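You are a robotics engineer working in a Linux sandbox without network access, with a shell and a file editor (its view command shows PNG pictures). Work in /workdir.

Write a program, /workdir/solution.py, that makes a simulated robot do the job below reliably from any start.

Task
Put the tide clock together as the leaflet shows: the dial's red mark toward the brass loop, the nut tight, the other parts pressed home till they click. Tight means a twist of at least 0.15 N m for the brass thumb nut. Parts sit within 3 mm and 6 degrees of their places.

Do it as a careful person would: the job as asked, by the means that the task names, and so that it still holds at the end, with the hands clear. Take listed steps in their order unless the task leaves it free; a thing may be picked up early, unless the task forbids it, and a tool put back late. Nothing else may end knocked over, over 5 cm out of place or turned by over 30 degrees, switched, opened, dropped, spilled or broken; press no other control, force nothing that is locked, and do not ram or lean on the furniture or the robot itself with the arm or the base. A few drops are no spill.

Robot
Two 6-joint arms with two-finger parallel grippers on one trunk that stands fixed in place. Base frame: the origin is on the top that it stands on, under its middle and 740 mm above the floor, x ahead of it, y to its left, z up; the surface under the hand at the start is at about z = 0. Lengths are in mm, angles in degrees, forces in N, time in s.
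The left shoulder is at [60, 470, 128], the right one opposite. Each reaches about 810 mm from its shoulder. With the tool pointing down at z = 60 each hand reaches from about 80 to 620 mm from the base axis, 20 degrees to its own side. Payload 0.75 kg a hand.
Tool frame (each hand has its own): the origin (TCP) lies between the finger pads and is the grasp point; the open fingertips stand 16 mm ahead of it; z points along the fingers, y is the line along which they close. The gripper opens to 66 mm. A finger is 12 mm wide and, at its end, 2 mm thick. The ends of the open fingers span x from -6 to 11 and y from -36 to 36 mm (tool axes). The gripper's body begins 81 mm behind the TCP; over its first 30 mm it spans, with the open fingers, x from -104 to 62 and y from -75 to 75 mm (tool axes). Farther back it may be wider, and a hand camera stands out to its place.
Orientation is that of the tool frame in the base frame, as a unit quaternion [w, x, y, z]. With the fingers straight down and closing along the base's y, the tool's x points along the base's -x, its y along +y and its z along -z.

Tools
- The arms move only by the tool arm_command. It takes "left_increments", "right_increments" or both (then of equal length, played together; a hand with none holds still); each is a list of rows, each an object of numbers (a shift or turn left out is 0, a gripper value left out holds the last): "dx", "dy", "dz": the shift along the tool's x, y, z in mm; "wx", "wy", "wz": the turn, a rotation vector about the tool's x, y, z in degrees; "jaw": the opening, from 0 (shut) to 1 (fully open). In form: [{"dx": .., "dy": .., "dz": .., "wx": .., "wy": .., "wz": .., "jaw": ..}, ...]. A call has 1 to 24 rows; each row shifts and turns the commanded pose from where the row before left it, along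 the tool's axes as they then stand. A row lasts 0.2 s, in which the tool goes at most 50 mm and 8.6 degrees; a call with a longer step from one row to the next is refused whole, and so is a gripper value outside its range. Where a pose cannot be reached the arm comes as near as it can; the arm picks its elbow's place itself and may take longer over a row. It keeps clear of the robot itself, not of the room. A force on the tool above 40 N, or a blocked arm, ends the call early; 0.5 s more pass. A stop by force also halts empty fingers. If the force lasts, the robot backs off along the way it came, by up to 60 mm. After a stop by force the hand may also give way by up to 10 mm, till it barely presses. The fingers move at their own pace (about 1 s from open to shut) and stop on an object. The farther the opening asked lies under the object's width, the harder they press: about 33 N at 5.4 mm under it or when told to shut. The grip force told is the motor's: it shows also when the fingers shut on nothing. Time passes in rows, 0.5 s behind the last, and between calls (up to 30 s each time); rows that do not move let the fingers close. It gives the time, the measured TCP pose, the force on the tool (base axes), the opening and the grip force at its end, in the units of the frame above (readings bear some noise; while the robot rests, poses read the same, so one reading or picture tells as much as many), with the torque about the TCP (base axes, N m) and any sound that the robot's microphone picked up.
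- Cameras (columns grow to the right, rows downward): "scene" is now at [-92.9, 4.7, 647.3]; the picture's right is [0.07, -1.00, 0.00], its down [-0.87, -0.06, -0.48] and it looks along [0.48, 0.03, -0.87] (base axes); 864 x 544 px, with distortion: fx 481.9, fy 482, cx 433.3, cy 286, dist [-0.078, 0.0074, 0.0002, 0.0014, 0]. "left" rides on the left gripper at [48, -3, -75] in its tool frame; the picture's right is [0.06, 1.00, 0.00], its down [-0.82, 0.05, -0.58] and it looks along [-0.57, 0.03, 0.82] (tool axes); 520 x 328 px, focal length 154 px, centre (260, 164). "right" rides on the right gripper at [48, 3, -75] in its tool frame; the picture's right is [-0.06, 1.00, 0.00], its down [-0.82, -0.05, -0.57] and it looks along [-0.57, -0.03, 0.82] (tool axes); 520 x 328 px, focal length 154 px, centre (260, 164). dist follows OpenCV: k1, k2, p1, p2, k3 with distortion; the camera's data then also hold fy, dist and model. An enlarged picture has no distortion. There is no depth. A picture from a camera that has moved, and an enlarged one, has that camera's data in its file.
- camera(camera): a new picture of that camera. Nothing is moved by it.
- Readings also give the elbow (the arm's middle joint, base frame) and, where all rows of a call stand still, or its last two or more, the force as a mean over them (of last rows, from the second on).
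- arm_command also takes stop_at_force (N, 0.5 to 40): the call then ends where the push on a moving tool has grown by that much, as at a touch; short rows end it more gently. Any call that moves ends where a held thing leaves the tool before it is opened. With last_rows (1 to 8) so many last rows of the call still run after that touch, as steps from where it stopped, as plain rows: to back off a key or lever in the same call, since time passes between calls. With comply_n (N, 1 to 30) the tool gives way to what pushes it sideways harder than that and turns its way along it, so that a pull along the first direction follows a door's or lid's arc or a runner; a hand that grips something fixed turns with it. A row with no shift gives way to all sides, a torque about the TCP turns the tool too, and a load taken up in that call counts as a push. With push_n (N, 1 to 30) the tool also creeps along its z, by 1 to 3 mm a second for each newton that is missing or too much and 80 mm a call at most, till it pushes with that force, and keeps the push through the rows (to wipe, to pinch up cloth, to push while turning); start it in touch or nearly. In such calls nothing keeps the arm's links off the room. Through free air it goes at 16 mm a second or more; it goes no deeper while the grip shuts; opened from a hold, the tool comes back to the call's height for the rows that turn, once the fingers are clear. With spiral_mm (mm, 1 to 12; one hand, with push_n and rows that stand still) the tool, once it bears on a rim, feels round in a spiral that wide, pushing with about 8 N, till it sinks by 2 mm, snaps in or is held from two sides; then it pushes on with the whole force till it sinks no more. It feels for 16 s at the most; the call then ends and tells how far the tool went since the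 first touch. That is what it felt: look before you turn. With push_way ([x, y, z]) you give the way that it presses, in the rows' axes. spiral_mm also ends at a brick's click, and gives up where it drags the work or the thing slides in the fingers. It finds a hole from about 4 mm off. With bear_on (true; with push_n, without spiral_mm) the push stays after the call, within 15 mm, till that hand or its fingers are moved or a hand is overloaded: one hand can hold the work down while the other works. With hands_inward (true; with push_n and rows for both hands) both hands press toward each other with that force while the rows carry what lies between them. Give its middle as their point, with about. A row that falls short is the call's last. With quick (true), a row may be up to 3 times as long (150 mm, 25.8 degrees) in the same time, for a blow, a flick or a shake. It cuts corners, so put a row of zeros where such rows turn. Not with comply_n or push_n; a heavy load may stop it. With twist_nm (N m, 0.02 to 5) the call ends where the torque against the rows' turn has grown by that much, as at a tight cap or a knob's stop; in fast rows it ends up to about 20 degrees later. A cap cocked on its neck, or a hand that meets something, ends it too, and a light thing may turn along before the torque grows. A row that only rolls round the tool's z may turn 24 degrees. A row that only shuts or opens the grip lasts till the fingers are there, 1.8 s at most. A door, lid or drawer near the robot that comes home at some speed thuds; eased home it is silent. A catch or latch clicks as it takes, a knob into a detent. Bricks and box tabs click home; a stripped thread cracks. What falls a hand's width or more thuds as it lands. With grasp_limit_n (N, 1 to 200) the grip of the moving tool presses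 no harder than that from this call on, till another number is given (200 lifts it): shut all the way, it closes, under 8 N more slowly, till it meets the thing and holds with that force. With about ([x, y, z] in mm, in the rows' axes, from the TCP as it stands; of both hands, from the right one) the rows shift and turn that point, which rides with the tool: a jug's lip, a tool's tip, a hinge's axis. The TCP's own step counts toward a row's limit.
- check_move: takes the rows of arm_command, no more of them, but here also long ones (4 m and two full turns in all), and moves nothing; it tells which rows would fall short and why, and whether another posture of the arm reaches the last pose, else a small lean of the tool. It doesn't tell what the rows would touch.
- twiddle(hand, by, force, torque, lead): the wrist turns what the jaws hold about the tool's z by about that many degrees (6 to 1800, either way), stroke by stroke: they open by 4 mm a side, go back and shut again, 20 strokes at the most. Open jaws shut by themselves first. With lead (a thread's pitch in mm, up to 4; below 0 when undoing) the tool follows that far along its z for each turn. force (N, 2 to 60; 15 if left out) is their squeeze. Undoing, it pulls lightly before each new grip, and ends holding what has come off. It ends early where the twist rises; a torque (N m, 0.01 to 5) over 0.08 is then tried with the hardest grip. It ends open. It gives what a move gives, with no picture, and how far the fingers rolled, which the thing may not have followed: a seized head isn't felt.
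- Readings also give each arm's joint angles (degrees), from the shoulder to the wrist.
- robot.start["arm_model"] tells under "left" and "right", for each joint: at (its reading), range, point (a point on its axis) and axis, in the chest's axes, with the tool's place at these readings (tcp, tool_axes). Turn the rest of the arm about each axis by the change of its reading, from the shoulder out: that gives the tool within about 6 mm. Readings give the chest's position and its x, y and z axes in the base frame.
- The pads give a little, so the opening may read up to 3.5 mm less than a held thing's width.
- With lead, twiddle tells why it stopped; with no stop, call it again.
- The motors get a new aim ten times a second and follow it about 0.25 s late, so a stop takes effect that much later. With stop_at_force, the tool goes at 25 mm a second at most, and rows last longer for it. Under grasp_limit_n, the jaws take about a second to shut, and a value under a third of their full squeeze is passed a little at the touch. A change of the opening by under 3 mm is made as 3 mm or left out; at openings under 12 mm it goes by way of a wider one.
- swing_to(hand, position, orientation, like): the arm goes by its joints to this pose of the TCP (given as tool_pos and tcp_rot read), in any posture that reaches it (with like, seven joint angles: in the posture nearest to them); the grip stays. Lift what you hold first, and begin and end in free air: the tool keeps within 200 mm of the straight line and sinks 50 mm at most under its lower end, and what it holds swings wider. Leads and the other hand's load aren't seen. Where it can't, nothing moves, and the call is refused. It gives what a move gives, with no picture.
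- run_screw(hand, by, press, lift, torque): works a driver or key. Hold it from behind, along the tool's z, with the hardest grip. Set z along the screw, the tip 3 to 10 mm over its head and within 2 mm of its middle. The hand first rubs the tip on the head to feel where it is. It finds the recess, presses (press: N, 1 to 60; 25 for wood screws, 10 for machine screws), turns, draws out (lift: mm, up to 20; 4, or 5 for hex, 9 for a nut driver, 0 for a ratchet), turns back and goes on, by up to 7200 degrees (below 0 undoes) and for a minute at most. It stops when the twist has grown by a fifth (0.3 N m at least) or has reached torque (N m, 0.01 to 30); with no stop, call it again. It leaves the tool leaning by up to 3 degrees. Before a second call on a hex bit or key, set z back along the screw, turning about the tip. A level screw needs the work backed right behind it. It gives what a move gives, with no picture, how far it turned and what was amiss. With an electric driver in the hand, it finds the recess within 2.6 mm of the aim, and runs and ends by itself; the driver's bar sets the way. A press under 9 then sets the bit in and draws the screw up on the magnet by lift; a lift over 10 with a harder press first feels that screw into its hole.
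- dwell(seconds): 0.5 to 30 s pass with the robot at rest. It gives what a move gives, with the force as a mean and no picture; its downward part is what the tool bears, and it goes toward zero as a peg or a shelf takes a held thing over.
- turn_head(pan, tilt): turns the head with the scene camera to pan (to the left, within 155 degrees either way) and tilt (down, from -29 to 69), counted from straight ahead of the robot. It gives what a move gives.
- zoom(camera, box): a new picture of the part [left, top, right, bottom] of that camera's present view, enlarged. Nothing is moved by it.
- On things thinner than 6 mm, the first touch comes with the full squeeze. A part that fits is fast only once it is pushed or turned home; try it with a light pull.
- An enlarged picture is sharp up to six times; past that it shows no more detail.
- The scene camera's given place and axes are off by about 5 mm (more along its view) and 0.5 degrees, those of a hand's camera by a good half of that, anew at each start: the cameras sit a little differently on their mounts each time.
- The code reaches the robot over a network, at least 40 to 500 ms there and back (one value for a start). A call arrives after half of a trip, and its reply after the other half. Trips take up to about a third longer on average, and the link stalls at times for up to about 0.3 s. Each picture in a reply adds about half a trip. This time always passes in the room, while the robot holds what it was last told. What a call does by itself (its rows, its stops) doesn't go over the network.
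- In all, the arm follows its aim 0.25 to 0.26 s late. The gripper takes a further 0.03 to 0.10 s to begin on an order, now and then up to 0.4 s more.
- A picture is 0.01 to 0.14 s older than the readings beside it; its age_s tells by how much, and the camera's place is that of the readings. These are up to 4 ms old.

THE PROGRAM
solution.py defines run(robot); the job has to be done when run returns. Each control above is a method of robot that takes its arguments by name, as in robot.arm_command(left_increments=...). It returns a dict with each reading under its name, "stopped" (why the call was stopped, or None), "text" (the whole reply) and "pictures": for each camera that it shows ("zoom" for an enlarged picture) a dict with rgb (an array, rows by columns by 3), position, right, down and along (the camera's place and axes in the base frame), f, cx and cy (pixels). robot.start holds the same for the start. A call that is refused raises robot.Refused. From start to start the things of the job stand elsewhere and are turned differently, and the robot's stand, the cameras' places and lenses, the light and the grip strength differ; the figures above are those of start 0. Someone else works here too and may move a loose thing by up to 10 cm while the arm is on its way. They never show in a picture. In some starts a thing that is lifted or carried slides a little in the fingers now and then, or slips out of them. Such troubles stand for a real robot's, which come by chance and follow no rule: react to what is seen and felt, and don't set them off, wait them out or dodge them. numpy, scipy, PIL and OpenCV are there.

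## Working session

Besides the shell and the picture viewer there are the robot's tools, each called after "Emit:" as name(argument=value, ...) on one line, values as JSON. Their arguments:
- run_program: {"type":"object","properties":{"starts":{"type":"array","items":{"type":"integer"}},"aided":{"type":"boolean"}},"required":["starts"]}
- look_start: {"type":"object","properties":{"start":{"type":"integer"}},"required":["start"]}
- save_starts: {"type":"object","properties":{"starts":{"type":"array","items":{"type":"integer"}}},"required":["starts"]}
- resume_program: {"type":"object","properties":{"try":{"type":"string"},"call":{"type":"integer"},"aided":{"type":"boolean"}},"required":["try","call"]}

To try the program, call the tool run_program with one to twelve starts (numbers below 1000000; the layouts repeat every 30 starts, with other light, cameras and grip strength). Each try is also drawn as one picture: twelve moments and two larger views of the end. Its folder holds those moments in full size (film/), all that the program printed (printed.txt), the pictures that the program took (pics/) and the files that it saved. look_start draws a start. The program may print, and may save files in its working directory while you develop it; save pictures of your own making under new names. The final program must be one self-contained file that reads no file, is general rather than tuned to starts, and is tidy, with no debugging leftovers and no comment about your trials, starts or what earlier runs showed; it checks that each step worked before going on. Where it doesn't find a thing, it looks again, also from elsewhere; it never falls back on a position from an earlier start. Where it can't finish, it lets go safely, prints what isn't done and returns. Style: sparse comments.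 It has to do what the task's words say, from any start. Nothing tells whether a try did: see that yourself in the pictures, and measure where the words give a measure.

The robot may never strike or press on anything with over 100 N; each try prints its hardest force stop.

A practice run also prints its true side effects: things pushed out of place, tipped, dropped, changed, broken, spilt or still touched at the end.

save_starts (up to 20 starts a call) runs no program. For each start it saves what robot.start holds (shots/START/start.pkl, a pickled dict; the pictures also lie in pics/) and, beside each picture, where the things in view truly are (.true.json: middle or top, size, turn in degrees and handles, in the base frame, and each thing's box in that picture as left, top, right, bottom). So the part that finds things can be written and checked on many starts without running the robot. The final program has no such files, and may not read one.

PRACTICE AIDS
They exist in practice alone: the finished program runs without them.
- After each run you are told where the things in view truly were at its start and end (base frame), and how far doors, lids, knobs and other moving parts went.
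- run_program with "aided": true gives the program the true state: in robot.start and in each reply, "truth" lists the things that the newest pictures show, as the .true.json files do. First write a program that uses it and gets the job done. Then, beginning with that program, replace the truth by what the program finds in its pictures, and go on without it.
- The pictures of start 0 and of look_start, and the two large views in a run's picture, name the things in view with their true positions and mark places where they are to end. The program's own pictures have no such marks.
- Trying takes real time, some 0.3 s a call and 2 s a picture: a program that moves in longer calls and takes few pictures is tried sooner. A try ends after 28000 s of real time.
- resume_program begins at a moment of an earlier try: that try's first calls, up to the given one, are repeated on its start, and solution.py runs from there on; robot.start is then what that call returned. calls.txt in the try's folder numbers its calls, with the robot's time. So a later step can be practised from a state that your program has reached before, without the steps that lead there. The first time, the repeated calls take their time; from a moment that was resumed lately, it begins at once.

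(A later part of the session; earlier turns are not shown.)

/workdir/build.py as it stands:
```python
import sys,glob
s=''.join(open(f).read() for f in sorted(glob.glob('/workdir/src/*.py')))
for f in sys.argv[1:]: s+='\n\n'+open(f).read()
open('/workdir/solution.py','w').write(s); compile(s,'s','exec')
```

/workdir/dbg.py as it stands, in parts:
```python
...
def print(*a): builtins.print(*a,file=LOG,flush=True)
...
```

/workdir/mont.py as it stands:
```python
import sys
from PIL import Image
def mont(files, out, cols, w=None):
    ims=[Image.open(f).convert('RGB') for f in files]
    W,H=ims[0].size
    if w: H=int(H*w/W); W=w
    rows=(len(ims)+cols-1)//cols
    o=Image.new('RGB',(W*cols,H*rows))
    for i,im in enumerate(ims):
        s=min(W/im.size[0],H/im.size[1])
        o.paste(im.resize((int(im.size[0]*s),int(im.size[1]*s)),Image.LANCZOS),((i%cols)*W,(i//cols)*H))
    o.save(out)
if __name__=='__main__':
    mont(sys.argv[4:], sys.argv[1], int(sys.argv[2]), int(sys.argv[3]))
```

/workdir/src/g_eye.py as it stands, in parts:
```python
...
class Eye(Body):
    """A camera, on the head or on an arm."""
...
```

```bash
cd /workdir && cat src/b_shape.py src/d_view.py src/d_wmap.py
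```

```text
# ---------------------------------------------------------------- edge models

# What the inner side of an edge looks like beside its outer side.
DARK, LIGHT, RED, BLUE, GOLD, WARM, ANY = range(7)


class Shape:
    """Edge samples and upright solids of a part, in the part's own frame."""

    def __init__(self):
        self.rows, self.rods, self.blocks, self.tubes = [], [], [], []
        self.table = None

    def add(self, P, along, out, n1, n2, kind, drawn):
        P = np.atleast_2d(P)
        cols = [np.broadcast_to(v, P.shape) for v in (P, along, out, n1, n2)]
        self.rows.append(np.hstack(cols + [np.tile([kind, drawn], (len(P), 1))]))
        self.table = None

    def line(self, a, b, out, kind, n, faces=None):
        a, b = np.array(a, float), np.array(b, float)
        s = (np.arange(n)[:, None] + 1.0) / (n + 1)
        self.add(a + s * (b - a), unit(b - a), out, *(faces or (Z, Z)), kind, faces is None)

    def polygon(self, corners, z, kind, n):
        """A flat outline, counter-clockwise."""
        for a, b in zip(corners, corners[1:] + corners[:1]):
            self.line((*a, z), (*b, z), unit(np.array([b[1] - a[1], a[0] - b[0], 0.0])), kind, n)

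    def circle(self, r, centre, kind, n, side=1, face=1, drawn=False, axis=Z):
        """A cylinder's rim: side -1 for a bore, face -1 for its lower end."""
        a = (np.arange(n)[:, None] + 0.5) * 2 * np.pi / n
        u = np.roll(axis, 1)
        radial = np.cos(a) * u + np.sin(a) * np.cross(axis, u)
        out = side * radial + (0 if drawn else face * axis)
        self.add(centre + r * radial, np.cross(axis, radial), out, face * axis, side * radial, kind, drawn)

    def rod(self, r, a, b, kind, n):
        self.rods.append((r, np.array(a, float), np.array(b, float), kind, n))

    def block(self, lo, hi, kind=None, n=(3, 3, 1)):
        lo, hi = np.minimum(lo, hi), np.maximum(lo, hi)
        self.blocks.append((lo, hi))
        if kind is None:
            return
        for i in range(3):
            j, k = (i + 1) % 3, (i + 2) % 3
            for sj in (-1, 1):
                for sk in (-1, 1):
                    a = lo.astype(float)
                    a[j], a[k] = (hi if sj > 0 else lo)[j], (hi if sk > 0 else lo)[k]
                    b = a.copy()
                    b[i] = hi[i]
                    faces = sj * np.eye(3)[j], sk * np.eye(3)[k]
                    self.line(a, b, faces[0] + faces[1], kind, n[i], faces)

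    def tube(self, r_in, r_out, z0, z1):
        self.tubes.append((r_in, r_out, z0, z1))

    def top(self, P):
        """The height of the solids over each point, or -inf."""
        xy, r = P[:, :2], np.hypot(P[:, 0], P[:, 1])
        return np.max([np.where(((xy > lo[:2]) & (xy < hi[:2])).all(1), hi[2], -np.inf) for lo, hi in self.blocks]
                      + [np.where((r >= r_in) & (r < r_out), z1, -np.inf) for r_in, r_out, _, z1 in self.tubes], axis=0)

    def hides(self, P, eye, margin=0.0):
        ray, grow = unit(eye - P), np.array([margin, margin, 0])
        ray[ray == 0] = 1e-9
        hidden = np.zeros(len(P), bool)

        def crossing(lo, hi):
            a, b = (lo - grow - P) / ray, (hi + grow - P) / ray
            return np.minimum(a, b).max(1).clip(0.6), np.maximum(a, b).min(1)

        for lo, hi in self.blocks:
            hidden |= np.less(*crossing(lo, hi))
        for r_in, r_out, z0, z1 in self.tubes:
            near, far = crossing((-r_out, -r_out, z0), (r_out, r_out, z1))
            r = np.linalg.norm(P[:, :2] + np.linspace(near, far, 3 + int((z1 - z0) / 1.5))[..., None] * ray[:, :2], axis=-1)
            hidden |= (near < far) & ((r > r_in - margin - (r_in == 0)) & (r < r_out + margin)).any(0)
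        return hidden

    def samples(self, eye):
        """Points, tangents, outward directions, kinds, and which of them show from eye."""
        if self.table is None:
            self.table = np.vstack(self.rows)
        rows = [self.table]
        for r, a, b, kind, n in self.rods:
            axis = unit(b - a)
            to_eye = eye - a - axis * ((eye - a) @ axis)
            c = min(r / np.linalg.norm(to_eye), 1.0)
            for side in (-1, 1):
                out = c * unit(to_eye) + side * np.sqrt(1 - c * c) * np.cross(axis, unit(to_eye))
                P = a + (np.arange(n)[:, None] + 1.0) / (n + 1) * (b - a) + r * out
                rows.append(np.hstack([P, np.tile(np.r_[axis, out, to_eye, to_eye, kind, 1], (n, 1))]))
        t = np.vstack(rows)
        P, sight = t[:, :3], eye - t[:, :3]
        f1, f2 = (t[:, 9:12] * sight).sum(1) > 0, (t[:, 12:15] * sight).sum(1) > 0
        shows = np.where(t[:, 16] > 0, f1, f1 != f2) & ~self.hides(P, eye, -0.25)
        return P, t[:, 3:6], t[:, 6:9], t[:, 15].astype(int), shows


# ---------------------------------------------------------------- pictures

CHANNELS = np.array([[-1.1, -0.3, 0.5], [1 / 3, 1 / 3, 1 / 3], [1, -0.5, -0.5],
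                     [-1, 0, 1], [0.3, 0.7, -1], [1, 0, -1]], np.float32)


def camera_pose(pic):
    R = np.array([pic["right"], pic["down"], pic["along"]], float).T
    return frame(pic["position"], Rotation.from_matrix(R).as_matrix())


class View:
    """A picture, with the best known pose of its camera and what stands in the way."""

    def __init__(self, pic, T=None):
        self.rgb = np.asarray(pic["rgb"], np.float32)
        self.h, self.w = self.rgb.shape[:2]
        self.f = np.array([pic["f"], pic.get("fy", pic["f"])])
        self.centre = np.array([pic["cx"], pic["cy"]]) - 0.5
        self.dist = pic.get("dist")
        self.T = camera_pose(pic) if T is None else T
        self.mask = np.zeros((self.h, self.w), np.uint8)
        self.smooth = cv2.GaussianBlur(self.rgb, (0, 0), 0.7)

    def project(self, P):
        C = apply(inv(self.T), P)
        xy = C[..., :2] / np.maximum(C[..., 2:], 1e-3)
        if self.dist is not None:
            k1, k2, p1, p2 = self.dist[:4]
            x, y = np.clip(xy[..., 0], -2, 2), np.clip(xy[..., 1], -2, 2)
            r2 = x * x + y * y
            g = 1 + k1 * r2 + k2 * r2 * r2
            xy = np.stack([x * g + 2 * p1 * x * y + p2 * (r2 + 2 * x * x),
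                           y * g + 2 * p2 * x * y + p1 * (r2 + 2 * y * y)], -1)
        return xy * self.f + self.centre

    def scale(self, p):
        """Pixels per mm at p."""
        return self.f[0] / max(apply(inv(self.T), p)[2], 20.0)

    def free(self, uv, border=3):
        u, v = np.round(uv).astype(int).T
        inside = (u >= border) & (u < self.w - border) & (v >= border) & (v < self.h - border)
        return inside & (self.mask[v.clip(0, self.h - 1), u.clip(0, self.w - 1)] == 0)

    def blank(self, P):
        """Leaves out the convex hull of the points P."""
        uv = self.project(P).clip(-20000, 20000)
        cv2.fillConvexPoly(self.mask, cv2.convexHull(np.round(uv).astype(np.int32)), 1)

    def outline(self, shape, T, others=()):
        """The visible samples of a shape at T: base points, pixels, outward normals, kinds."""
        eye = self.T[:3, 3]
        P, along, out, kind, shows = shape.samples(apply(inv(T), eye))
        P, along, out = apply(T, P), along @ T[:3, :3].T, out @ T[:3, :3].T
        for other, To in others:
            shows &= ~other.hides(apply(inv(To), P), apply(inv(To), eye), 1.0)
        uv = self.project(P)
        normal = unit(self.project(P + 0.1 * along) - uv)[:, ::-1] * [1, -1]
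        normal *= np.where(((self.project(P + 0.1 * out) - uv) * normal).sum(1) < 0, -1, 1)[:, None]
        keep = shows & self.free(uv)
        return P[keep], uv[keep], normal[keep], kind[keep]

    def edges(self, uv, normal, kind, radius):
        """For each sample, the distance along its normal to the best edge, and that edge's worth."""
        s = np.arange(-np.ceil(radius) - 3, np.ceil(radius) + 3.1, 0.5)
        line = uv[:, None] + s[None, :, None] * normal[:, None]
        tangent = (normal[:, ::-1] * [1, -1])[:, None]
        rgb = sum(cv2.remap(self.smooth, (line + k * tangent).astype(np.float32), None,
                            cv2.INTER_LINEAR, borderMode=cv2.BORDER_REPLICATE) for k in (-1.5, 0, 1.5)) / 3
        lg = np.log(rgb + 14)
        step = lg[:, :-6] - lg[:, 6:]
        signed = np.einsum("nsc,nc->ns", step, CHANNELS[np.minimum(kind, WARM)])
        strength = np.where((kind == ANY)[:, None], 0.7 * np.linalg.norm(step, axis=2), signed)
        slope = np.linalg.norm(rgb[:, 2:-4] - rgb[:, 4:-2], axis=2)
        s = s[3:-3]
        mid = slope[:, 1:-1]
        peak = (mid >= slope[:, :-2]) & (mid > slope[:, 2:])
        worth = np.tanh(np.maximum(strength[:, 1:-1] - 0.04, 0) / 0.3) * peak
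        i = np.argmax(worth * np.exp(-0.7 * (s[1:-1] / radius) ** 2), axis=1)
        n = np.arange(len(uv))
        a, b, c = slope[n, i], slope[n, i + 1], slope[n, i + 2]
        fine = np.clip(0.5 * (a - c) / np.minimum(a - 2 * b + c, -1e-6), -0.5, 0.5)
        return s[i + 1] + 0.5 * fine, worth[n, i]

    def jacobian(self, P, normal, origin):
        """Pixels along the normals for a nudge of the points P about origin."""
        uv = self.project(P)
        g = np.stack([((self.project(P + 0.05 * e) - uv) * normal).sum(1) / 0.05 for e in np.eye(3)], 1)
        return np.hstack([g, np.cross(P - origin, g)])


class Fit:
    """What pictures say about a pose: rows @ (nudge of T) = values, each with unit noise."""

    def __init__(self, T, rows=np.zeros((0, 6)), values=(), kinds=(), misses=()):
        self.T, self.rows, self.values, self.kinds = T, rows, np.array(values), np.array(kinds)
        self.met = np.abs(misses) < 3
        self.support = self.met.mean() if len(misses) else 0.0
        self.merit = np.sum(1 / (1 + np.square(misses) / 4) - 0.3)

    def share(self, kind, unseen=0.0):
        """The support among the edges of one kind, or unseen if too few of them show."""
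        met = self.met[self.kinds == kind]
        return met.mean() if len(met) > 5 else unseen


def search(view, shape, starts, reach, others=()):
    """Slides the outline of each start over the picture to where it matches; gives the poses, the best first."""
    px = view.scale(starts[0][:3, 3])
    k = min(1.0, 0.9 / px, 45 / (reach * px))
    small = cv2.resize(view.rgb, None, fx=k, fy=k, interpolation=cv2.INTER_AREA)
    lg = np.log(cv2.GaussianBlur(small, (0, 0), 0.9) + 14)
    n = int(np.ceil(reach * px * k))
    gx, gy = (np.pad(cv2.Sobel(lg, cv2.CV_32F, *d) * 0.4, ((n, n + 1), (n, n + 1), (0, 0))) for d in ((1, 0), (0, 1)))
    matches = [(-np.inf, starts[len(starts) // 2])]
    for T in starts:
        _, uv, normal, kind = view.outline(shape, T, others)
        if len(uv) < 8:
            continue
        pick = np.unique(np.linspace(0, len(uv) - 1, 160).astype(int))
        total = np.zeros((2 * n + 1, 2 * n + 1), np.float32)
        for (u, v), (nu, nv), kd in zip(np.round((uv[pick] + 0.5) * k - 0.5).astype(int),
                                        normal[pick].astype(np.float32), kind[pick]):
            box = np.s_[v:v + 2 * n + 1, u:u + 2 * n + 1]
            g = -nu * gx[box] - nv * gy[box]
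            total += np.tanh((0.5 * np.sqrt((g * g).sum(2)) if kd == ANY else g @ CHANNELS[kd]) / 0.3)
        v, u = np.unravel_index(np.argmax(total), total.shape)
        middle = T[:3, 3].copy()
        aim = view.project(middle) + (np.array([u, v]) - n) / k
        for _ in range(3):
            here = view.project(middle)
            J = np.stack([view.project(middle + e) - here for e in (X, Y)], 1)
            middle[:2] += np.linalg.lstsq(J, aim - here, rcond=None)[0]
        matches.append(((total[v, u] / len(pick) - 0.15) * len(uv), frame(middle, T[:3, :3])))
    return [T for _, T in sorted(matches, key=lambda match: -match[0])]


def fit(view, shape, T, prior, cov, others=(), radii=(3, 2, 1.4, 1, 0.6)):
    """Draws a shape onto the edges in the view, starting at T; cov says how well prior is known.

    The first unknown is how far blur has swollen the outline, the other six are the nudge.
    """
    stiff = np.eye(7)
    stiff[1:, 1:] = np.linalg.inv(cov + np.diag(spread(0.01, 0.01, 0.01, 0.01) ** 2))
    for radius in radii:
        P, uv, normal, kind = view.outline(shape, T, others)
        if len(P) < 8:
            return Fit(T)
        px = view.scale(T[:3, 3])
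        r, noise = max(radius * px, 2.0), np.hypot(0.35, 0.07 * px)
        d, worth = view.edges(uv, normal, kind, r)
        J, d = np.c_[np.ones(len(P)), view.jacobian(P, normal, T[:3, 3]) / noise], d / noise
        step = np.zeros(7)
        for width in (0.6, 0.45, 0.3, 0.3):
            w = min(0.5, 40 / len(d)) * worth / (1 + ((d - J @ step) / max(width * r / noise, 1.5)) ** 2) ** 2
            step = np.linalg.solve(J.T @ (w[:, None] * J) + stiff, J.T @ (w * d) + stiff @ np.r_[0, offset(prior, T)])
        T = nudged(T, step[1:])
    left = d - J @ step
    Q, R = np.linalg.qr(np.vstack([np.sqrt(w)[:, None] * J, stiff[0]]))
    values = Q.T @ np.r_[np.sqrt(w) * left, -step[0]]
    return Fit(T, R[1:, 1:], values[1:], kind, np.where(worth > 0.15, left, np.inf))


class Map:
    """A view laid flat on the table: its colours beside the table's, and the room between things."""
    CELL, LEVEL = 2.5, 6.0
    CORNER, SIZE = np.array([-60.0, -480.0]), (272, 456)

    def __init__(self, view):
        self.eye = view.T[:3, 3]
        self.xy = self.CORNER + self.CELL * np.stack(np.indices(self.SIZE), -1)
        points = np.concatenate([self.xy, np.full((*self.SIZE, 1), self.LEVEL)], -1)
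        uv = view.project(points).clip(-5000, 5000).astype(np.float32)
        self.seen = view.free(uv.reshape(-1, 2)).reshape(self.SIZE) & (apply(inv(view.T), points)[..., 2] > 20)
        rgb = cv2.remap(view.smooth, uv, None, cv2.INTER_LINEAR)
        lg = np.log(rgb + 8)
        middle = self.seen & (np.abs(self.xy - (240, 50)) < (200, 400)).all(-1)
        lg -= np.median(lg[middle], axis=0) if middle.any() else 0
        r, g, b = np.moveaxis(lg, -1, 0)
        light, tint = lg.mean(-1), lg.std(-1)
        slope = np.hypot(cv2.Sobel(light, cv2.CV_32F, 1, 0), cv2.Sobel(light, cv2.CV_32F, 0, 1)) / 8
        self.colours = {name: np.clip(v, 0, 1) * self.seen for name, v in dict(
            blue=(b - r - 0.2) / 0.2, warm=(r - b - 0.25) / 0.2, dark=(-light - 0.45) / 0.3,
            red=np.minimum(r - g - 0.3, r + b - 2 * g - 0.1) / 0.2,
            brass=np.maximum((r - b - 0.25) / 0.2, (rgb[..., :2].min(-1) - 235) / 10),
            edge=np.maximum(b - r - 0.2, r - b - 0.25) / 0.2,
            odd=np.maximum.reduce([(tint - 0.07) / 0.05, (slope - 0.05) / 0.04, (-light - 0.7) / 0.2])).items()}

    def cells(self, P):
        """The cells in which the points P show."""
        flat = self.eye + (P - self.eye) * (self.eye[2] - self.LEVEL) / (self.eye[2] - P[..., 2:])
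        return np.round((flat[..., :2] - self.CORNER) / self.CELL).astype(np.int32).clip(0, np.subtract(self.SIZE, 1))

    def point(self, xy, z):
        """The point at height z that shows at xy."""
        return self.eye + (np.r_[xy, self.LEVEL] - self.eye) * (self.eye[2] - z) / (self.eye[2] - self.LEVEL)

    def cover(self, P):
        """The cells that the convex hull of the points P hides, with a small border."""
        mask = np.zeros(self.SIZE, np.uint8)
        cv2.fillConvexPoly(mask, cv2.convexHull(self.cells(P)[:, ::-1].copy()), 1)
        return cv2.dilate(mask, np.ones((7, 7), np.uint8)) > 0

    def ring(self, colour, r_in, r_out):
        n = int(r_out / self.CELL) + 1
        r = self.CELL * np.hypot(*np.mgrid[-n:n + 1, -n:n + 1])
        kernel = ((r >= r_in) & (r <= r_out)).astype(np.float32)
        return cv2.filter2D(self.colours[colour], -1, kernel / kernel.sum(), borderType=cv2.BORDER_CONSTANT)

    def candidates(self, rings, taken=()):
        """The places that best match rings of (colour, r_in, r_out, share); a share below 0 speaks against."""
        score = np.ones(self.SIZE, np.float32)
        for colour, r_in, r_out, share in rings:
            amount = np.minimum(self.ring(colour, r_in, r_out) / abs(share), 1)
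            score *= amount if share > 0 else 1 - amount
        for P in taken:
            score[self.cover(P)] *= 0.25
        score, places = cv2.GaussianBlur(score, (0, 0), 1.2), []
        while len(places) < 5 and score.max() > 0.08:
            places.append(self.xy[np.unravel_index(np.argmax(score), self.SIZE)])
            score[np.linalg.norm(self.xy - places[-1], axis=-1) < max(25, 0.6 * rings[0][2])] = 0
        return places

    def room(self, own=None):
        """For each cell, the distance to the nearest thing other than the one with the points own."""
        free = self.seen & (self.colours["odd"] < 0.5)
        if own is not None:
            free |= self.cover(own)
        return cv2.distanceTransform(free.astype(np.uint8), cv2.DIST_L2, 5) * self.CELL
```

```bash
cd /workdir && cat inj.py; for d in runs/03[0-9]_* runs/044*; do grep -h "left the tool\|slipped out" $d/log.txt 2>/dev/null | grep -v ">>" | cut -d: -f1 | tr '\n' ' '; done | tr ' ' '\n' | sort | uniq -c
```

```text
class I: rng=None; left=None; count={}; FIRST,LATER=0.75,0.3; aim=None
def _rows(self,path,_f=Arm.rows): I.aim=self.aim; return _f(self,path)
Arm.rows=_rows
def _pick(self,arm,part,G,_f=Job.pick):
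    I.left=None; fallen=part.fallen; _f(self,arm,part,G)
    if I.rng is None: I.rng=np.random.default_rng(int(time.time()*1000)%2**31)
    if not fallen and I.rng.random()<(I.LATER if I.count.get(part.name) else I.FIRST):
        I.left=I.rng.uniform(0,50+np.linalg.norm(part.T[:2,3]-self.seat(part)[:2,3])+25); I.part=part
Job.pick=_pick
def _send(self,rows,_f=Arm.send):
    if I.left is not None and I.part.parent is self and 'jaw' not in rows[0] and len(rows)>3:
        for k,r in enumerate(rows[:22]):
            I.left-=np.linalg.norm([r['dx'],r['dy'],r['dz']])
            if I.left<0:
                I.left=None; I.count[I.part.name]=I.count.get(I.part.name,0)+1
                rows=[dict(r) for r in rows[:k+3]]; rows[k]['jaw']=min((I.part.width+5)/66,1)
                T=self.chain.forward(I.aim)[0]
                for r in rows: T=T@frame((r['dx'],r['dy'],r['dz']),rot(np.radians([r['wx'],r['wy'],r['wz']])))
                self.aim=self.chain.inverse(T,I.aim); _f(self,rows); self.jaws(0)
                raise Trouble('INJECTED drop at %s'%np.round(I.part.T[:3,3]))
        else: pass
    _f(self,rows)
Arm.send=_send
for _n in('lower','release'):
    def _g(self,*a,_f=getattr(Job,_n),**k): I.left=None; return _f(self,*a,**k)
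    setattr(Job,_n,_g)
      7 dial
      7 movement
      3 nut
      3 rim
```

```bash
cd /workdir && sed -i 's/FIRST,LATER=0.75,0.3/FIRST,LATER=0.5,0.1/' inj.py && cat >> dbg.py <<'EOF'
def _ff(self,_f=Eye.find_fingers):
    r=_f(self); print('  fingers',self.name,r); return r
Eye.find_fingers=_ff
EOF
python3 build.py dbg.py inj.py; cp -r src old/src_v8
```

```text
(no output)
```

Emit:
run_program(starts=[152,156,159,160,161,166,167,168])

```text
start 152: the program ran to its end; ended at 1169 s after 1062 calls; force stops 0; side effects: none; picture: runs/045_start152/film.png
truly, at the start (base frame, mm): tide clock case middle [382.0, 108.0, 21.0], turned 65.0 degrees; tide dial middle [505.0, 340.0, 6.0], turned -77.0 degrees; clock cell middle [180.0, 126.0, 7.0], turned -14.0 degrees; clock movement middle [181.0, -7.0, 23.0], turned 127.0 degrees; brass thumb nut middle [144.0, 243.0, 4.0], turned 0.0 degrees; red clock hand middle [171.0, -200.0, 6.0], turned -89.0 degrees; blue clock rim middle [396.0, -141.0, 9.0], turned -88.0 degrees; cell cradle middle [255.0, -115.0, 7.0], turned -90.0 degrees; leaflet middle [635.0, -15.0, 133.0], turned -90.0 degrees; white sleeve middle [360.0, -390.0, 11.0], turned -90.0 degrees; green hopper middle [455.0, -375.0, 25.0], turned -90.0 degrees; grounds tray middle [260.0, -409.0, 19.0], turned -180.0 degrees
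truly, at the end (base frame, mm): tide clock case middle [383.0, 105.0, 21.0], turned 65.0 degrees; tide dial middle [397.0, 98.0, 35.0], turned 65.0 degrees; clock cell middle [351.0, 120.0, 20.0], turned 65.0 degrees; clock movement middle [397.0, 98.0, 35.0], turned 155.0 degrees; brass thumb nut middle [397.0, 98.0, 45.0], turned 109.0 degrees; red clock hand middle [380.0, 106.0, 57.0], turned 65.0 degrees; blue clock rim middle [397.0, 98.0, 45.0], turned -104.0 degrees; grounds tray middle [260.0, -409.0, 19.0], turned -180.0 degrees; white sleeve middle [360.0, -390.0, 11.0], turned -90.0 degrees; cell cradle middle [255.0, -115.0, 7.0], turned -90.0 degrees; cone burr middle [370.0, -470.0, 13.0], turned -90.0 degrees; green hopper middle [455.0, -375.0, 25.0], turned -90.0 degrees; ring burr middle [460.0, -470.0, 10.0], turned -90.0 degrees; table mill box middle [420.0, -590.0, 95.0], turned -90.0 degrees
undone []

start 156: the program ran to its end; ended at 757 s after 649 calls; force stops 0; side effects: none; picture: runs/045_start156/film.png
truly, at the start (base frame, mm): tide clock case middle [402.0, 28.0, 21.0], turned -91.0 degrees; tide dial middle [338.0, 226.0, 6.0], turned -95.0 degrees; clock cell middle [194.0, -143.0, 7.0], turned 37.0 degrees; clock movement middle [229.0, -9.0, 23.0], turned 111.0 degrees; brass thumb nut middle [134.0, 253.0, 4.0], turned 28.0 degrees; red clock hand middle [236.0, -240.0, 6.0], turned 150.0 degrees; blue clock rim middle [402.0, -194.0, 9.0], turned -95.0 degrees; cell cradle middle [255.0, -115.0, 7.0], turned -90.0 degrees; green hopper middle [455.0, -375.0, 25.0], turned -90.0 degrees; white sleeve middle [360.0, -390.0, 11.0], turned -90.0 degrees; grounds tray middle [260.0, -409.0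, 19.0], turned -180.0 degrees; cone burr middle [370.0, -470.0, 13.0], turned -90.0 degrees; ring burr middle [460.0, -470.0, 10.0], turned -90.0 degrees; leaflet middle [639.0, 20.0, 133.0], turned -90.0 degrees; table mill box middle [420.0, -590.0, 95.0], turned -90.0 degrees
truly, at the end (base frame, mm): tide clock case middle [400.0, 30.0, 21.0], turned -90.0 degrees; tide dial middle [385.0, 30.0, 35.0], turned -90.0 degrees; clock movement middle [385.0, 30.0, 35.0], turned -180.0 degrees; brass thumb nut middle [385.0, 30.0, 45.0], turned -176.0 degrees; red clock hand middle [404.0, 30.0, 57.0], turned -90.0 degrees; blue clock rim middle [385.0, 30.0, 45.0], turned -108.0 degrees; grounds tray middle [260.0, -409.0, 19.0], turned -180.0 degrees; white sleeve middle [360.0, -390.0, 11.0], turned -90.0 degrees; cell cradle middle [255.0, -115.0, 7.0], turned -90.0 degrees; cone burr middle [370.0, -470.0, 13.0], turned -90.0 degrees; green hopper middle [455.0, -375.0, 25.0], turned -90.0 degrees; ring burr middle [460.0, -470.0, 10.0], turned -90.0 degrees; table mill box middle [420.0, -590.0, 95.0], turned -90.0 degrees
undone []

start 159: the program ran to its end; ended at 726 s after 493 calls; force stops 0; side effects: none; picture: runs/045_start159/film.png
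truly, at the start (base frame, mm): tide clock case middle [373.0, 153.0, 21.0], turned -16.0 degrees; tide dial middle [373.0, 387.0, 6.0], turned 61.0 degrees; clock cell middle [162.0, 47.0, 7.0], turned -109.0 degrees; clock movement middle [157.0, 256.0, 23.0], turned 138.0 degrees; brass thumb nut middle [228.0, 74.0, 4.0], turned -28.0 degrees; red clock hand middle [128.0, -46.0, 6.0], turned 53.0 degrees; blue clock rim middle [403.0, -111.0, 9.0], turned -172.0 degrees; cell cradle middle [255.0, -15.0, 7.0], turned -90.0 degrees; white sleeve middle [360.0, -290.0, 11.0], turned -90.0 degrees; green hopper middle [455.0, -275.0, 25.0], turned -90.0 degrees; grounds tray middle [260.0, -309.0, 19.0], turned -180.0 degrees; cone burr middle [370.0, -370.0, 13.0], turned -90.0 degrees; ring burr middle [460.0, -370.0, 10.0], turned -90.0 degrees; leaflet middle [622.0, 112.0, 133.0], turned -90.0 degrees; table mill box middle [420.0, -490.0, 95.0], turned -90.0 degrees
truly, at the end (base frame, mm): tide clock case middle [372.0, 153.0, 21.0], turned -16.0 degrees; tide dial middle [368.0, 139.0, 35.0], turned -16.0 degrees; clock cell middle [382.0, 187.0, 20.0], turned -17.0 degrees; clock movement middle [368.0, 139.0, 35.0], turned 164.0 degrees; brass thumb nut middle [311.0, 106.0, 41.0], turned 48.0 degrees; red clock hand middle [128.0, -46.0, 6.0], turned 53.0 degrees; blue clock rim middle [403.0, -111.0, 9.0], turned -172.0 degrees; grounds tray middle [260.0, -309.0, 19.0], turned -180.0 degrees; white sleeve middle [360.0, -290.0, 11.0], turned -90.0 degrees; cone burr middle [370.0, -370.0, 13.0], turned -90.0 degrees; green hopper middle [455.0, -275.0, 25.0], turned -90.0 degrees; table mill box middle [420.0, -490.0, 95.0], turned -90.0 degrees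; ring burr middle [460.0, -370.0, 10.0], turned -90.0 degrees; cell cradle middle [255.0, -15.0, 7.0], turned -90.0 degrees
undone ['nut', 'hand', 'rim']

start 160: the program ran to its end; ended at 719 s after 570 calls; force stops 0; side effects: none; picture: runs/045_start160/film.png
truly, at the start (base frame, mm): tide clock case middle [412.0, 14.0, 21.0], turned -95.0 degrees; tide dial middle [389.0, 299.0, 6.0], turned -155.0 degrees; clock cell middle [211.0, -36.0, 7.0], turned 105.0 degrees; clock movement middle [236.0, 68.0, 23.0], turned -44.0 degrees; brass thumb nut middle [229.0, 187.0, 4.0], turned -53.0 degrees; red clock hand middle [253.0, -209.0, 6.0], turned 96.0 degrees; blue clock rim middle [403.0, -197.0, 9.0], turned -87.0 degrees; cell cradle middle [255.0, -115.0, 7.0], turned -90.0 degrees; white sleeve middle [360.0, -390.0, 11.0], turned -90.0 degrees; green hopper middle [455.0, -375.0, 25.0], turned -90.0 degrees; grounds tray middle [260.0, -409.0, 19.0], turned -180.0 degrees; leaflet middle [639.0, 20.0, 133.0], turned -90.0 degrees; cone burr middle [370.0, -470.0, 13.0], turned -90.0 degrees; ring burr middle [460.0, -470.0, 10.0], turned -90.0 degrees
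truly, at the end (base frame, mm): tide clock case middle [410.0, 16.0, 21.0], turned -97.0 degrees; tide dial middle [395.0, 17.0, 35.0], turned -97.0 degrees; clock cell middle [445.0, 12.0, 21.0], turned -96.0 degrees; clock movement middle [395.0, 18.0, 35.0], turned -97.0 degrees; brass thumb nut middle [395.0, 18.0, 45.0], turned 54.0 degrees; red clock hand middle [414.0, 16.0, 57.0], turned -97.0 degrees; blue clock rim middle [395.0, 18.0, 45.0], turned -85.0 degrees; grounds tray middle [260.0, -409.0, 19.0], turned -180.0 degrees; white sleeve middle [360.0, -390.0, 11.0], turned -90.0 degrees; cell cradle middle [255.0, -115.0, 7.0], turned -90.0 degrees; cone burr middle [370.0, -470.0, 13.0], turned -90.0 degrees; green hopper middle [455.0, -375.0, 25.0], turned -90.0 degrees; ring burr middle [460.0, -470.0, 10.0], turned -90.0 degrees; table mill box middle [420.0, -590.0, 95.0], turned -90.0 degrees
undone []

start 161: the program ran to its end; ended at 693 s after 596 calls; force stops 0; side effects: none; picture: runs/045_start161/film.png
truly, at the start (base frame, mm): tide clock case middle [406.0, 24.0, 21.0], turned -87.0 degrees; tide dial middle [431.0, 212.0, 6.0], turned -95.0 degrees; clock cell middle [179.0, 33.0, 7.0], turned 171.0 degrees; clock movement middle [275.0, 302.0, 23.0], turned -132.0 degrees; brass thumb nut middle [165.0, 156.0, 4.0], turned 67.0 degrees; red clock hand middle [158.0, -192.0, 6.0], turned -58.0 degrees; blue clock rim middle [415.0, -202.0, 9.0], turned -83.0 degrees; cell cradle middle [255.0, -115.0, 7.0], turned -90.0 degrees; white sleeve middle [360.0, -390.0, 11.0], turned -90.0 degrees; green hopper middle [455.0, -375.0, 25.0], turned -90.0 degrees; leaflet middle [630.0, -13.0, 133.0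], turned -91.0 degrees; grounds tray middle [260.0, -409.0, 19.0], turned -180.0 degrees; cone burr middle [370.0, -470.0, 13.0], turned -90.0 degrees; ring burr middle [460.0, -470.0, 10.0], turned -90.0 degrees
truly, at the end (base frame, mm): tide clock case middle [404.0, 25.0, 21.0], turned -88.0 degrees; tide dial middle [389.0, 24.0, 35.0], turned -88.0 degrees; clock cell middle [440.0, 26.0, 20.0], turned -87.0 degrees; clock movement middle [389.0, 24.0, 35.0], turned -88.0 degrees; brass thumb nut middle [389.0, 24.0, 45.0], turned 174.0 degrees; red clock hand middle [408.0, 25.0, 57.0], turned -88.0 degrees; blue clock rim middle [389.0, 24.0, 45.0], turned -86.0 degrees; grounds tray middle [260.0, -409.0, 19.0], turned -180.0 degrees; white sleeve middle [360.0, -390.0, 11.0], turned -90.0 degrees; cell cradle middle [255.0, -115.0, 7.0], turned -90.0 degrees; cone burr middle [370.0, -470.0, 13.0], turned -90.0 degrees; green hopper middle [455.0, -375.0, 25.0], turned -90.0 degrees; ring burr middle [460.0, -470.0, 10.0], turned -90.0 degrees; table mill box middle [420.0, -590.0, 95.0], turned -90.0 degrees
undone []

start 166: the program ran to its end; ended at 722 s after 626 calls; force stops 0; side effects: none; picture: runs/045_start166/film.png
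truly, at the start (base frame, mm): tide clock case middle [400.0, 37.0, 21.0], turned 179.0 degrees; tide dial middle [313.0, 339.0, 6.0], turned -117.0 degrees; clock cell middle [116.0, -181.0, 7.0], turned 130.0 degrees; clock movement middle [244.0, 119.0, 23.0], turned 21.0 degrees; brass thumb nut middle [173.0, 185.0, 4.0], turned 58.0 degrees; red clock hand middle [183.0, 7.0, 6.0], turned 121.0 degrees; blue clock rim middle [384.0, -188.0, 9.0], turned -91.0 degrees; cell cradle middle [255.0, -115.0, 7.0], turned -90.0 degrees; leaflet middle [618.0, -14.0, 133.0], turned -88.0 degrees; white sleeve middle [360.0, -390.0, 11.0], turned -90.0 degrees; green hopper middle [455.0, -375.0, 25.0], turned -90.0 degrees; grounds tray middle [260.0, -409.0, 19.0], turned -180.0 degrees; cone burr middle [370.0, -470.0, 13.0], turned -90.0 degrees; ring burr middle [460.0, -470.0, 10.0], turned -90.0 degrees
truly, at the end (base frame, mm): tide clock case middle [396.0, 40.0, 21.0], turned 178.0 degrees; tide dial middle [397.0, 54.0, 35.0], turned 179.0 degrees; clock cell middle [395.0, 4.0, 20.0], turned 179.0 degrees; brass thumb nut middle [396.0, 55.0, 45.0], turned 166.0 degrees; red clock hand middle [396.0, 36.0, 57.0], turned 178.0 degrees; blue clock rim middle [396.0, 55.0, 45.0], turned -92.0 degrees; grounds tray middle [260.0, -409.0, 19.0], turned -180.0 degrees; white sleeve middle [360.0, -390.0, 11.0], turned -90.0 degrees; cell cradle middle [255.0, -115.0, 7.0], turned -90.0 degrees; cone burr middle [370.0, -470.0, 13.0], turned -90.0 degrees; green hopper middle [455.0, -375.0, 25.0], turned -90.0 degrees; ring burr middle [460.0, -470.0, 10.0], turned -90.0 degrees; table mill box middle [420.0, -590.0, 95.0], turned -90.0 degrees
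undone []

start 167: the program ran to its end; ended at 1063 s after 815 calls; force stops 0; side effects: none; picture: runs/045_start167/film.png
truly, at the start (base frame, mm): tide clock case middle [406.0, 38.0, 21.0], turned -94.0 degrees; tide dial middle [430.0, 244.0, 6.0], turned -92.0 degrees; clock cell middle [183.0, -93.0, 7.0], turned -50.0 degrees; clock movement middle [267.0, 246.0, 23.0], turned 129.0 degrees; brass thumb nut middle [257.0, 95.0, 4.0], turned 66.0 degrees; red clock hand middle [180.0, -190.0, 6.0], turned 176.0 degrees; blue clock rim middle [403.0, -176.0, 9.0], turned 171.0 degrees; cell cradle middle [255.0, -115.0, 7.0], turned -90.0 degrees; white sleeve middle [360.0, -390.0, 11.0], turned -90.0 degrees; green hopper middle [455.0, -375.0, 25.0], turned -90.0 degrees; leaflet middle [631.0, 10.0, 133.0], turned -88.0 degrees; grounds tray middle [260.0, -409.0, 19.0], turned -180.0 degrees; cone burr middle [370.0, -470.0, 13.0], turned -90.0 degrees; ring burr middle [460.0, -470.0, 10.0], turned -90.0 degrees
truly, at the end (base frame, mm): tide clock case middle [420.0, 50.0, 21.0], turned -94.0 degrees; tide dial middle [405.0, 51.0, 35.0], turned -94.0 degrees; clock movement middle [405.0, 51.0, 35.0], turned -94.0 degrees; brass thumb nut middle [405.0, 51.0, 45.0], turned -178.0 degrees; red clock hand middle [424.0, 50.0, 57.0], turned -94.0 degrees; blue clock rim middle [405.0, 51.0, 45.0], turned 157.0 degrees; grounds tray middle [260.0, -409.0, 19.0], turned -180.0 degrees; white sleeve middle [360.0, -390.0, 11.0], turned -90.0 degrees; cell cradle middle [255.0, -115.0, 7.0], turned -90.0 degrees; cone burr middle [370.0, -470.0, 13.0], turned -90.0 degrees; green hopper middle [455.0, -375.0, 25.0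], turned -90.0 degrees; ring burr middle [460.0, -470.0, 10.0], turned -90.0 degrees; table mill box middle [420.0, -590.0, 95.0], turned -90.0 degrees
undone []

start 168: the program ran to its end; ended at 886 s after 574 calls; force stops 0; side effects: none; picture: runs/045_start168/film.png
truly, at the start (base frame, mm): tide clock case middle [368.0, 81.0, 21.0], turned -94.0 degrees; tide dial middle [420.0, 270.0, 6.0], turned -90.0 degrees; clock cell middle [197.0, -95.0, 7.0], turned 174.0 degrees; clock movement middle [192.0, 171.0, 23.0], turned -82.0 degrees; brass thumb nut middle [444.0, 386.0, 4.0], turned -18.0 degrees; red clock hand middle [137.0, 38.0, 6.0], turned 141.0 degrees; blue clock rim middle [394.0, -115.0, 9.0], turned -89.0 degrees; cell cradle middle [255.0, -65.0, 7.0], turned -90.0 degrees; leaflet middle [622.0, 92.0, 133.0], turned -93.0 degrees; white sleeve middle [360.0, -340.0, 11.0], turned -90.0 degrees; grounds tray middle [260.0, -359.0, 19.0], turned -180.0 degrees; green hopper middle [455.0, -325.0, 25.0], turned -90.0 degrees; cone burr middle [370.0, -420.0, 13.0], turned -90.0 degrees
truly, at the end (base frame, mm): tide clock case middle [366.0, 85.0, 21.0], turned -93.0 degrees; tide dial middle [352.0, 86.0, 35.0], turned -93.0 degrees; brass thumb nut middle [351.0, 86.0, 45.0], turned 55.0 degrees; red clock hand middle [370.0, 85.0, 57.0], turned -92.0 degrees; blue clock rim middle [351.0, 86.0, 45.0], turned -102.0 degrees; grounds tray middle [260.0, -359.0, 19.0], turned -180.0 degrees; white sleeve middle [360.0, -340.0, 11.0], turned -90.0 degrees; cone burr middle [370.0, -420.0, 13.0], turned -90.0 degrees; green hopper middle [455.0, -325.0, 25.0], turned -90.0 degrees; cell cradle middle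 [255.0, -65.0, 7.0], turned -90.0 degrees; ring burr middle [460.0, -420.0, 10.0], turned -90.0 degrees; table mill box middle [420.0, -540.0, 95.0], turned -90.0 degrees
undone []
```

```bash
cd /workdir; for d in runs/045_*; do echo "== $d snaps $(grep -c 'heard: snap' $d/log.txt) $(grep -h fingers $d/log.txt | grep -c True) other: $(grep 'heard' $d/log.txt | grep -v snap | sed 's/.*heard/heard/' | tr '\n' ';')"; grep -E '^(cell|movement|dial|nut|hand|rim): ' $d/log.txt | cut -c1-70 | uniq -c; done; awk '/===== nut 1/,0' runs/045_start159/log.txt | grep -v "check_move\|CHECKP\|probe BAD" | cut -c1-150 | awk '/step/{s++; last=$0; next} {if(s) print "   ("s" steps) " last; s=0; print}' | grep -v "scene case\|scene dial\|locate\|held True\|left case" | head -50
```

```text
== runs/045_start152 snaps 4 2 other: 
      1 cell: INJECTED drop at [299. 113.  81.]
      1 hand: INJECTED drop at [396.  98.  77.]
      2 hand: the fingers don't get round the hand
      1 hand: the left arm has fallen short
== runs/045_start156 snaps 4 2 other: 
      1 dial: INJECTED drop at [391.  32.  70.]
      1 nut: INJECTED drop at [238. 138.  72.]
      1 rim: stopped in row 4 (right hand): the held thing left the tool; the 
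      1 rim: INJECTED drop at [ 414. -140.   88.]
      1 rim: INJECTED drop at [408. -54.  86.]
== runs/045_start159 snaps 2 2 other: 
      1 movement: INJECTED drop at [369. 133.  71.]
      1 movement: the movement isn't where it was
      1 dial: stopped in row 4 (left hand): the held thing left the tool; the 
      1 dial: INJECTED drop at [372. 135.  67.]
      1 nut: INJECTED drop at [335. 111.  76.]
     15 nut: the nut is out of reach
== runs/045_start160 snaps 4 2 other: 
      1 hand: INJECTED drop at [384.  -7.  69.]
== runs/045_start161 snaps 4 2 other: 
      1 cell: the cell isn't where it was
      1 dial: INJECTED drop at [388.  20.  70.]
      1 rim: INJECTED drop at [ 412. -152.   90.]
== runs/045_start166 snaps 4 2 other: 
      1 cell: INJECTED drop at [198. -94.  78.]
      1 cell: the cell isn't where it was
      1 dial: INJECTED drop at [367. 257.  72.]
== runs/045_start167 snaps 4 2 other: 
      1 cell: INJECTED drop at [308. -49.  79.]
      8 cell: the fingers don't get round the cell
      1 movement: INJECTED drop at [375.  97.  70.]
      1 nut: stopped in row 6 (left hand): the held thing left the tool; the c
      1 nut: the fingers don't get round the nut
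== runs/045_start168 snaps 4 2 other: 
      1 movement: INJECTED drop at [326.  93.  71.]
===== nut 1
    look 396 scene nut sup 0.93 mark 0.93 n 104 chi 2 [0.0 -0.0 0.0 | 0.0 -0.0 0.0] at [228.6  69.8   0.1] -0.0 tilt 0  
  ## bring nut call 351 t 608
    plan nut [229.  70.] -> [369. 134.] cost 0.2 left lean 0 0 twists [-8, -112] span 481
  ## pick left nut  call 351 t 608
    look 397 left nut sup 0.73 mark 0.73 n 104 chi 1 [-0.0 0.2 0.0 | 0.0 0.0 0.0] at [228.6  70.    0.1] 0.0 tilt 0  
    look 398 left nut sup 0.68 mark 0.68 n 104 chi 3 [0.1 -0.2 0.3 | -0.0 0.0 -0.0] at [228.7  69.6   0.4] -0.0 tilt 0  
   (6 steps)       step 363 l [0.1 0.6 0.1 | 0.2 0.1 -0.2] z 17.5 F [-0.5 -0.4 -0.9]
    grasp nut 26.6 [0.3 0.4 0.3 | 0.1 0.2 -0.1]
    look 399 left nut sup 0.89 mark 0.89 n 84 chi 2 [-0.3 0.5 0.8 | 0.6 0.1 -0.0] at [228.2  70.7  24.6] 0.1 tilt 1  
  ## insert left nut call 366 t 634
  ## approach left nut call 366 t 634
nut: INJECTED drop at [335. 111.  76.]
===== nut 2
  ## survey scene  nut call 376 t 651
    look 403 scene nut sup 0.65 mark 0.65 n 104 chi 3 [-0.6 1.3 1.6 | 0.0 -2.6 3.2] at [-40.4 619.2  15.1] -89.0 tilt 93 probe 
    look 405 scene nut sup 0.82 mark 0.82 n 67 chi 2 [-1.8 1.1 -2.0 | 1.8 -1.5 0.1] at [ 511.8 -478.7   11.5] -38.5 tilt 92 probe 
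    look 406 scene nut sup 0.34 mark 0.34 n 70 chi 14 [30.6 -14.2 3.5 | 1.8 -0.2 -1.3] at [ 542.3 -492.9   15. ] -40.9 tilt 94  BAD
  ## survey scene  nut call 382 t 658
    look 408 scene nut sup 0.68 mark 0.68 n 104 chi 18 [-4.1 1.2 -0.1 | 3.0 -21.6 -16.9] at [218.5 642.2  13.4] -86.5 tilt 112 probe 
    look 412 scene nut sup 0.91 mark 0.91 n 104 chi 19 [-0.2 -11.5 -7.0 | -0.0 -2.9 3.1] at [-46.8 590.6   6.4] -89.0 tilt 93 probe 
    look 413 scene nut sup 0.88 mark 0.88 n 104 chi 7 [-0.0 -25.4 -1.0 | 0.1 0.1 -0.2] at [-46.8 565.2   5.4] -89.4 tilt 93  
  ## bring nut call 387 t 658
    plan nut [-47. 566.] -> [198.  13.] cost inf
    plan nut [-47. 566.] -> [146.  30.] cost inf
    plan nut [-47. 566.] -> [306.   0.] cost inf
    plan nut [-47. 566.] -> [236.  48.] cost inf
    plan nut [-47. 566.] -> [186.  63.] cost inf
    plan nut [-47. 566.] -> [143.  90.] cost inf
nut: the nut is out of reach
===== nut 3
  ## bring nut call 419 t 658
    plan nut [-47. 566.] -> [198.  13.] cost inf
    plan nut [-47. 566.] -> [148.  30.] cost inf
    plan nut [-47. 566.] -> [306.   0.] cost inf
    plan nut [-47. 566.] -> [236.  48.] cost inf
    plan nut [-47. 566.] -> [186.  65.] cost inf
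    plan nut [-47. 566.] -> [143.  93.] cost inf
nut: the nut is out of reach
===== nut 4
  ## bring nut call 437 t 658
    plan nut [-47. 566.] -> [198.  13.] cost inf
    plan nut [-47. 566.] -> [148.  30.] cost inf
    plan nut [-47. 566.] -> [306.   0.] cost inf
    plan nut [-47. 566.] -> [236.  48.] cost inf
    plan nut [-47. 566.] -> [186.  65.] cost inf
    plan nut [-47. 566.] -> [143.  93.] cost inf
nut: the nut is out of reach
===== nut 5
  ## bring nut call 442 t 658
```

```bash
cd /workdir && grep -n "look 40[0-9]\|look 41[0-3]" runs/045_start159/log.txt | cut -c1-170; cd runs/045_start159; ls pics | sed -n '/^37[3-9]\|^38[0-7]/p' | grep png | tr '\n' ' '; cd /workdir; python3 mont.py v/a.png 3 430 runs/045_start159/L405.jpg runs/045_start159/L413.jpg runs/045_start159/L401.jpg $(ls runs/045_start159/pics/*scene*.png | awk -F/ '$4>="373"' | head -1) runs/045_start159/L403.jpg runs/045_start159/L408.jpg
```

```text
634:    look 400 scene nut sup 0.33 mark 0.33 n 88 chi 1 [0.8 0.0 0.2 | -2.8 -2.9 -0.0] at [506.2 644.8   0.2] -0.0 tilt 4 probe BAD
635:    look 401 scene nut sup 0.00 mark -1.00 n 0 chi 0 [0.0 0.0 0.0 | 0.0 0.0 0.0] at [553.1 632.8  13.5] 53.6 tilt 90 probe BAD
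636:    look 402 scene nut sup 0.19 mark 0.19 n 104 chi 1 [-0.5 0.8 0.2 | -2.7 3.0 -0.0] at [-61.  567.    0.2] -0.0 tilt 4 probe BAD
637:    look 403 scene nut sup 0.65 mark 0.65 n 104 chi 3 [-0.6 1.3 1.6 | 0.0 -2.6 3.2] at [-40.4 619.2  15.1] -89.0 tilt 93 probe 
638:    look 404 scene nut sup 0.32 mark 0.32 n 104 chi 4 [0.1 1.5 -1.4 | 10.9 3.2 0.0] at [ 473.8 -444.8   -1.4] 0.0 tilt 11 probe BAD
639:    look 405 scene nut sup 0.82 mark 0.82 n 67 chi 2 [-1.8 1.1 -2.0 | 1.8 -1.5 0.1] at [ 511.8 -478.7   11.5] -38.5 tilt 92 probe 
640:    look 406 scene nut sup 0.34 mark 0.34 n 70 chi 14 [30.6 -14.2 3.5 | 1.8 -0.2 -1.3] at [ 542.3 -492.9   15. ] -40.9 tilt 94  BAD
642:    look 407 scene nut sup 0.31 mark 0.31 n 104 chi 2 [0.6 1.0 1.0 | 4.9 -3.2 -0.0] at [228.8 648.2   1. ] -0.0 tilt 6 probe BAD
643:    look 408 scene nut sup 0.68 mark 0.68 n 104 chi 18 [-4.1 1.2 -0.1 | 3.0 -21.6 -16.9] at [218.5 642.2  13.4] -86.5 tilt 112 probe 
644:    look 409 scene nut sup 0.58 mark 0.58 n 24 chi 8 [6.3 -5.3 0.6 | -2.1 -1.3 -0.1] at [503.9 645.1   0.6] -0.1 tilt 2 probe BAD
645:    look 410 scene nut sup 0.00 mark -1.00 n 0 chi 0 [0.0 0.0 0.0 | 0.0 0.0 0.0] at [526.8 649.3  13.5] -135.0 tilt 90 probe BAD
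646:    look 411 scene nut sup 0.28 mark 0.28 n 104 chi 0 [1.3 -0.1 -0.2 | -2.6 1.4 -0.0] at [-41.4 648.9  -0.2] -0.0 tilt 3 probe BAD
647:    look 412 scene nut sup 0.91 mark 0.91 n 104 chi 19 [-0.2 -11.5 -7.0 | -0.0 -2.9 3.1] at [-46.8 590.6   6.4] -89.0 tilt 93 probe 
648:    look 413 scene nut sup 0.88 mark 0.88 n 104 chi 7 [-0.0 -25.4 -1.0 | 0.1 0.1 -0.2] at [-46.8 565.2   5.4] -89.4 tilt 93  
380_zoom.png 381_zoom.png 387_zoom.png 
```

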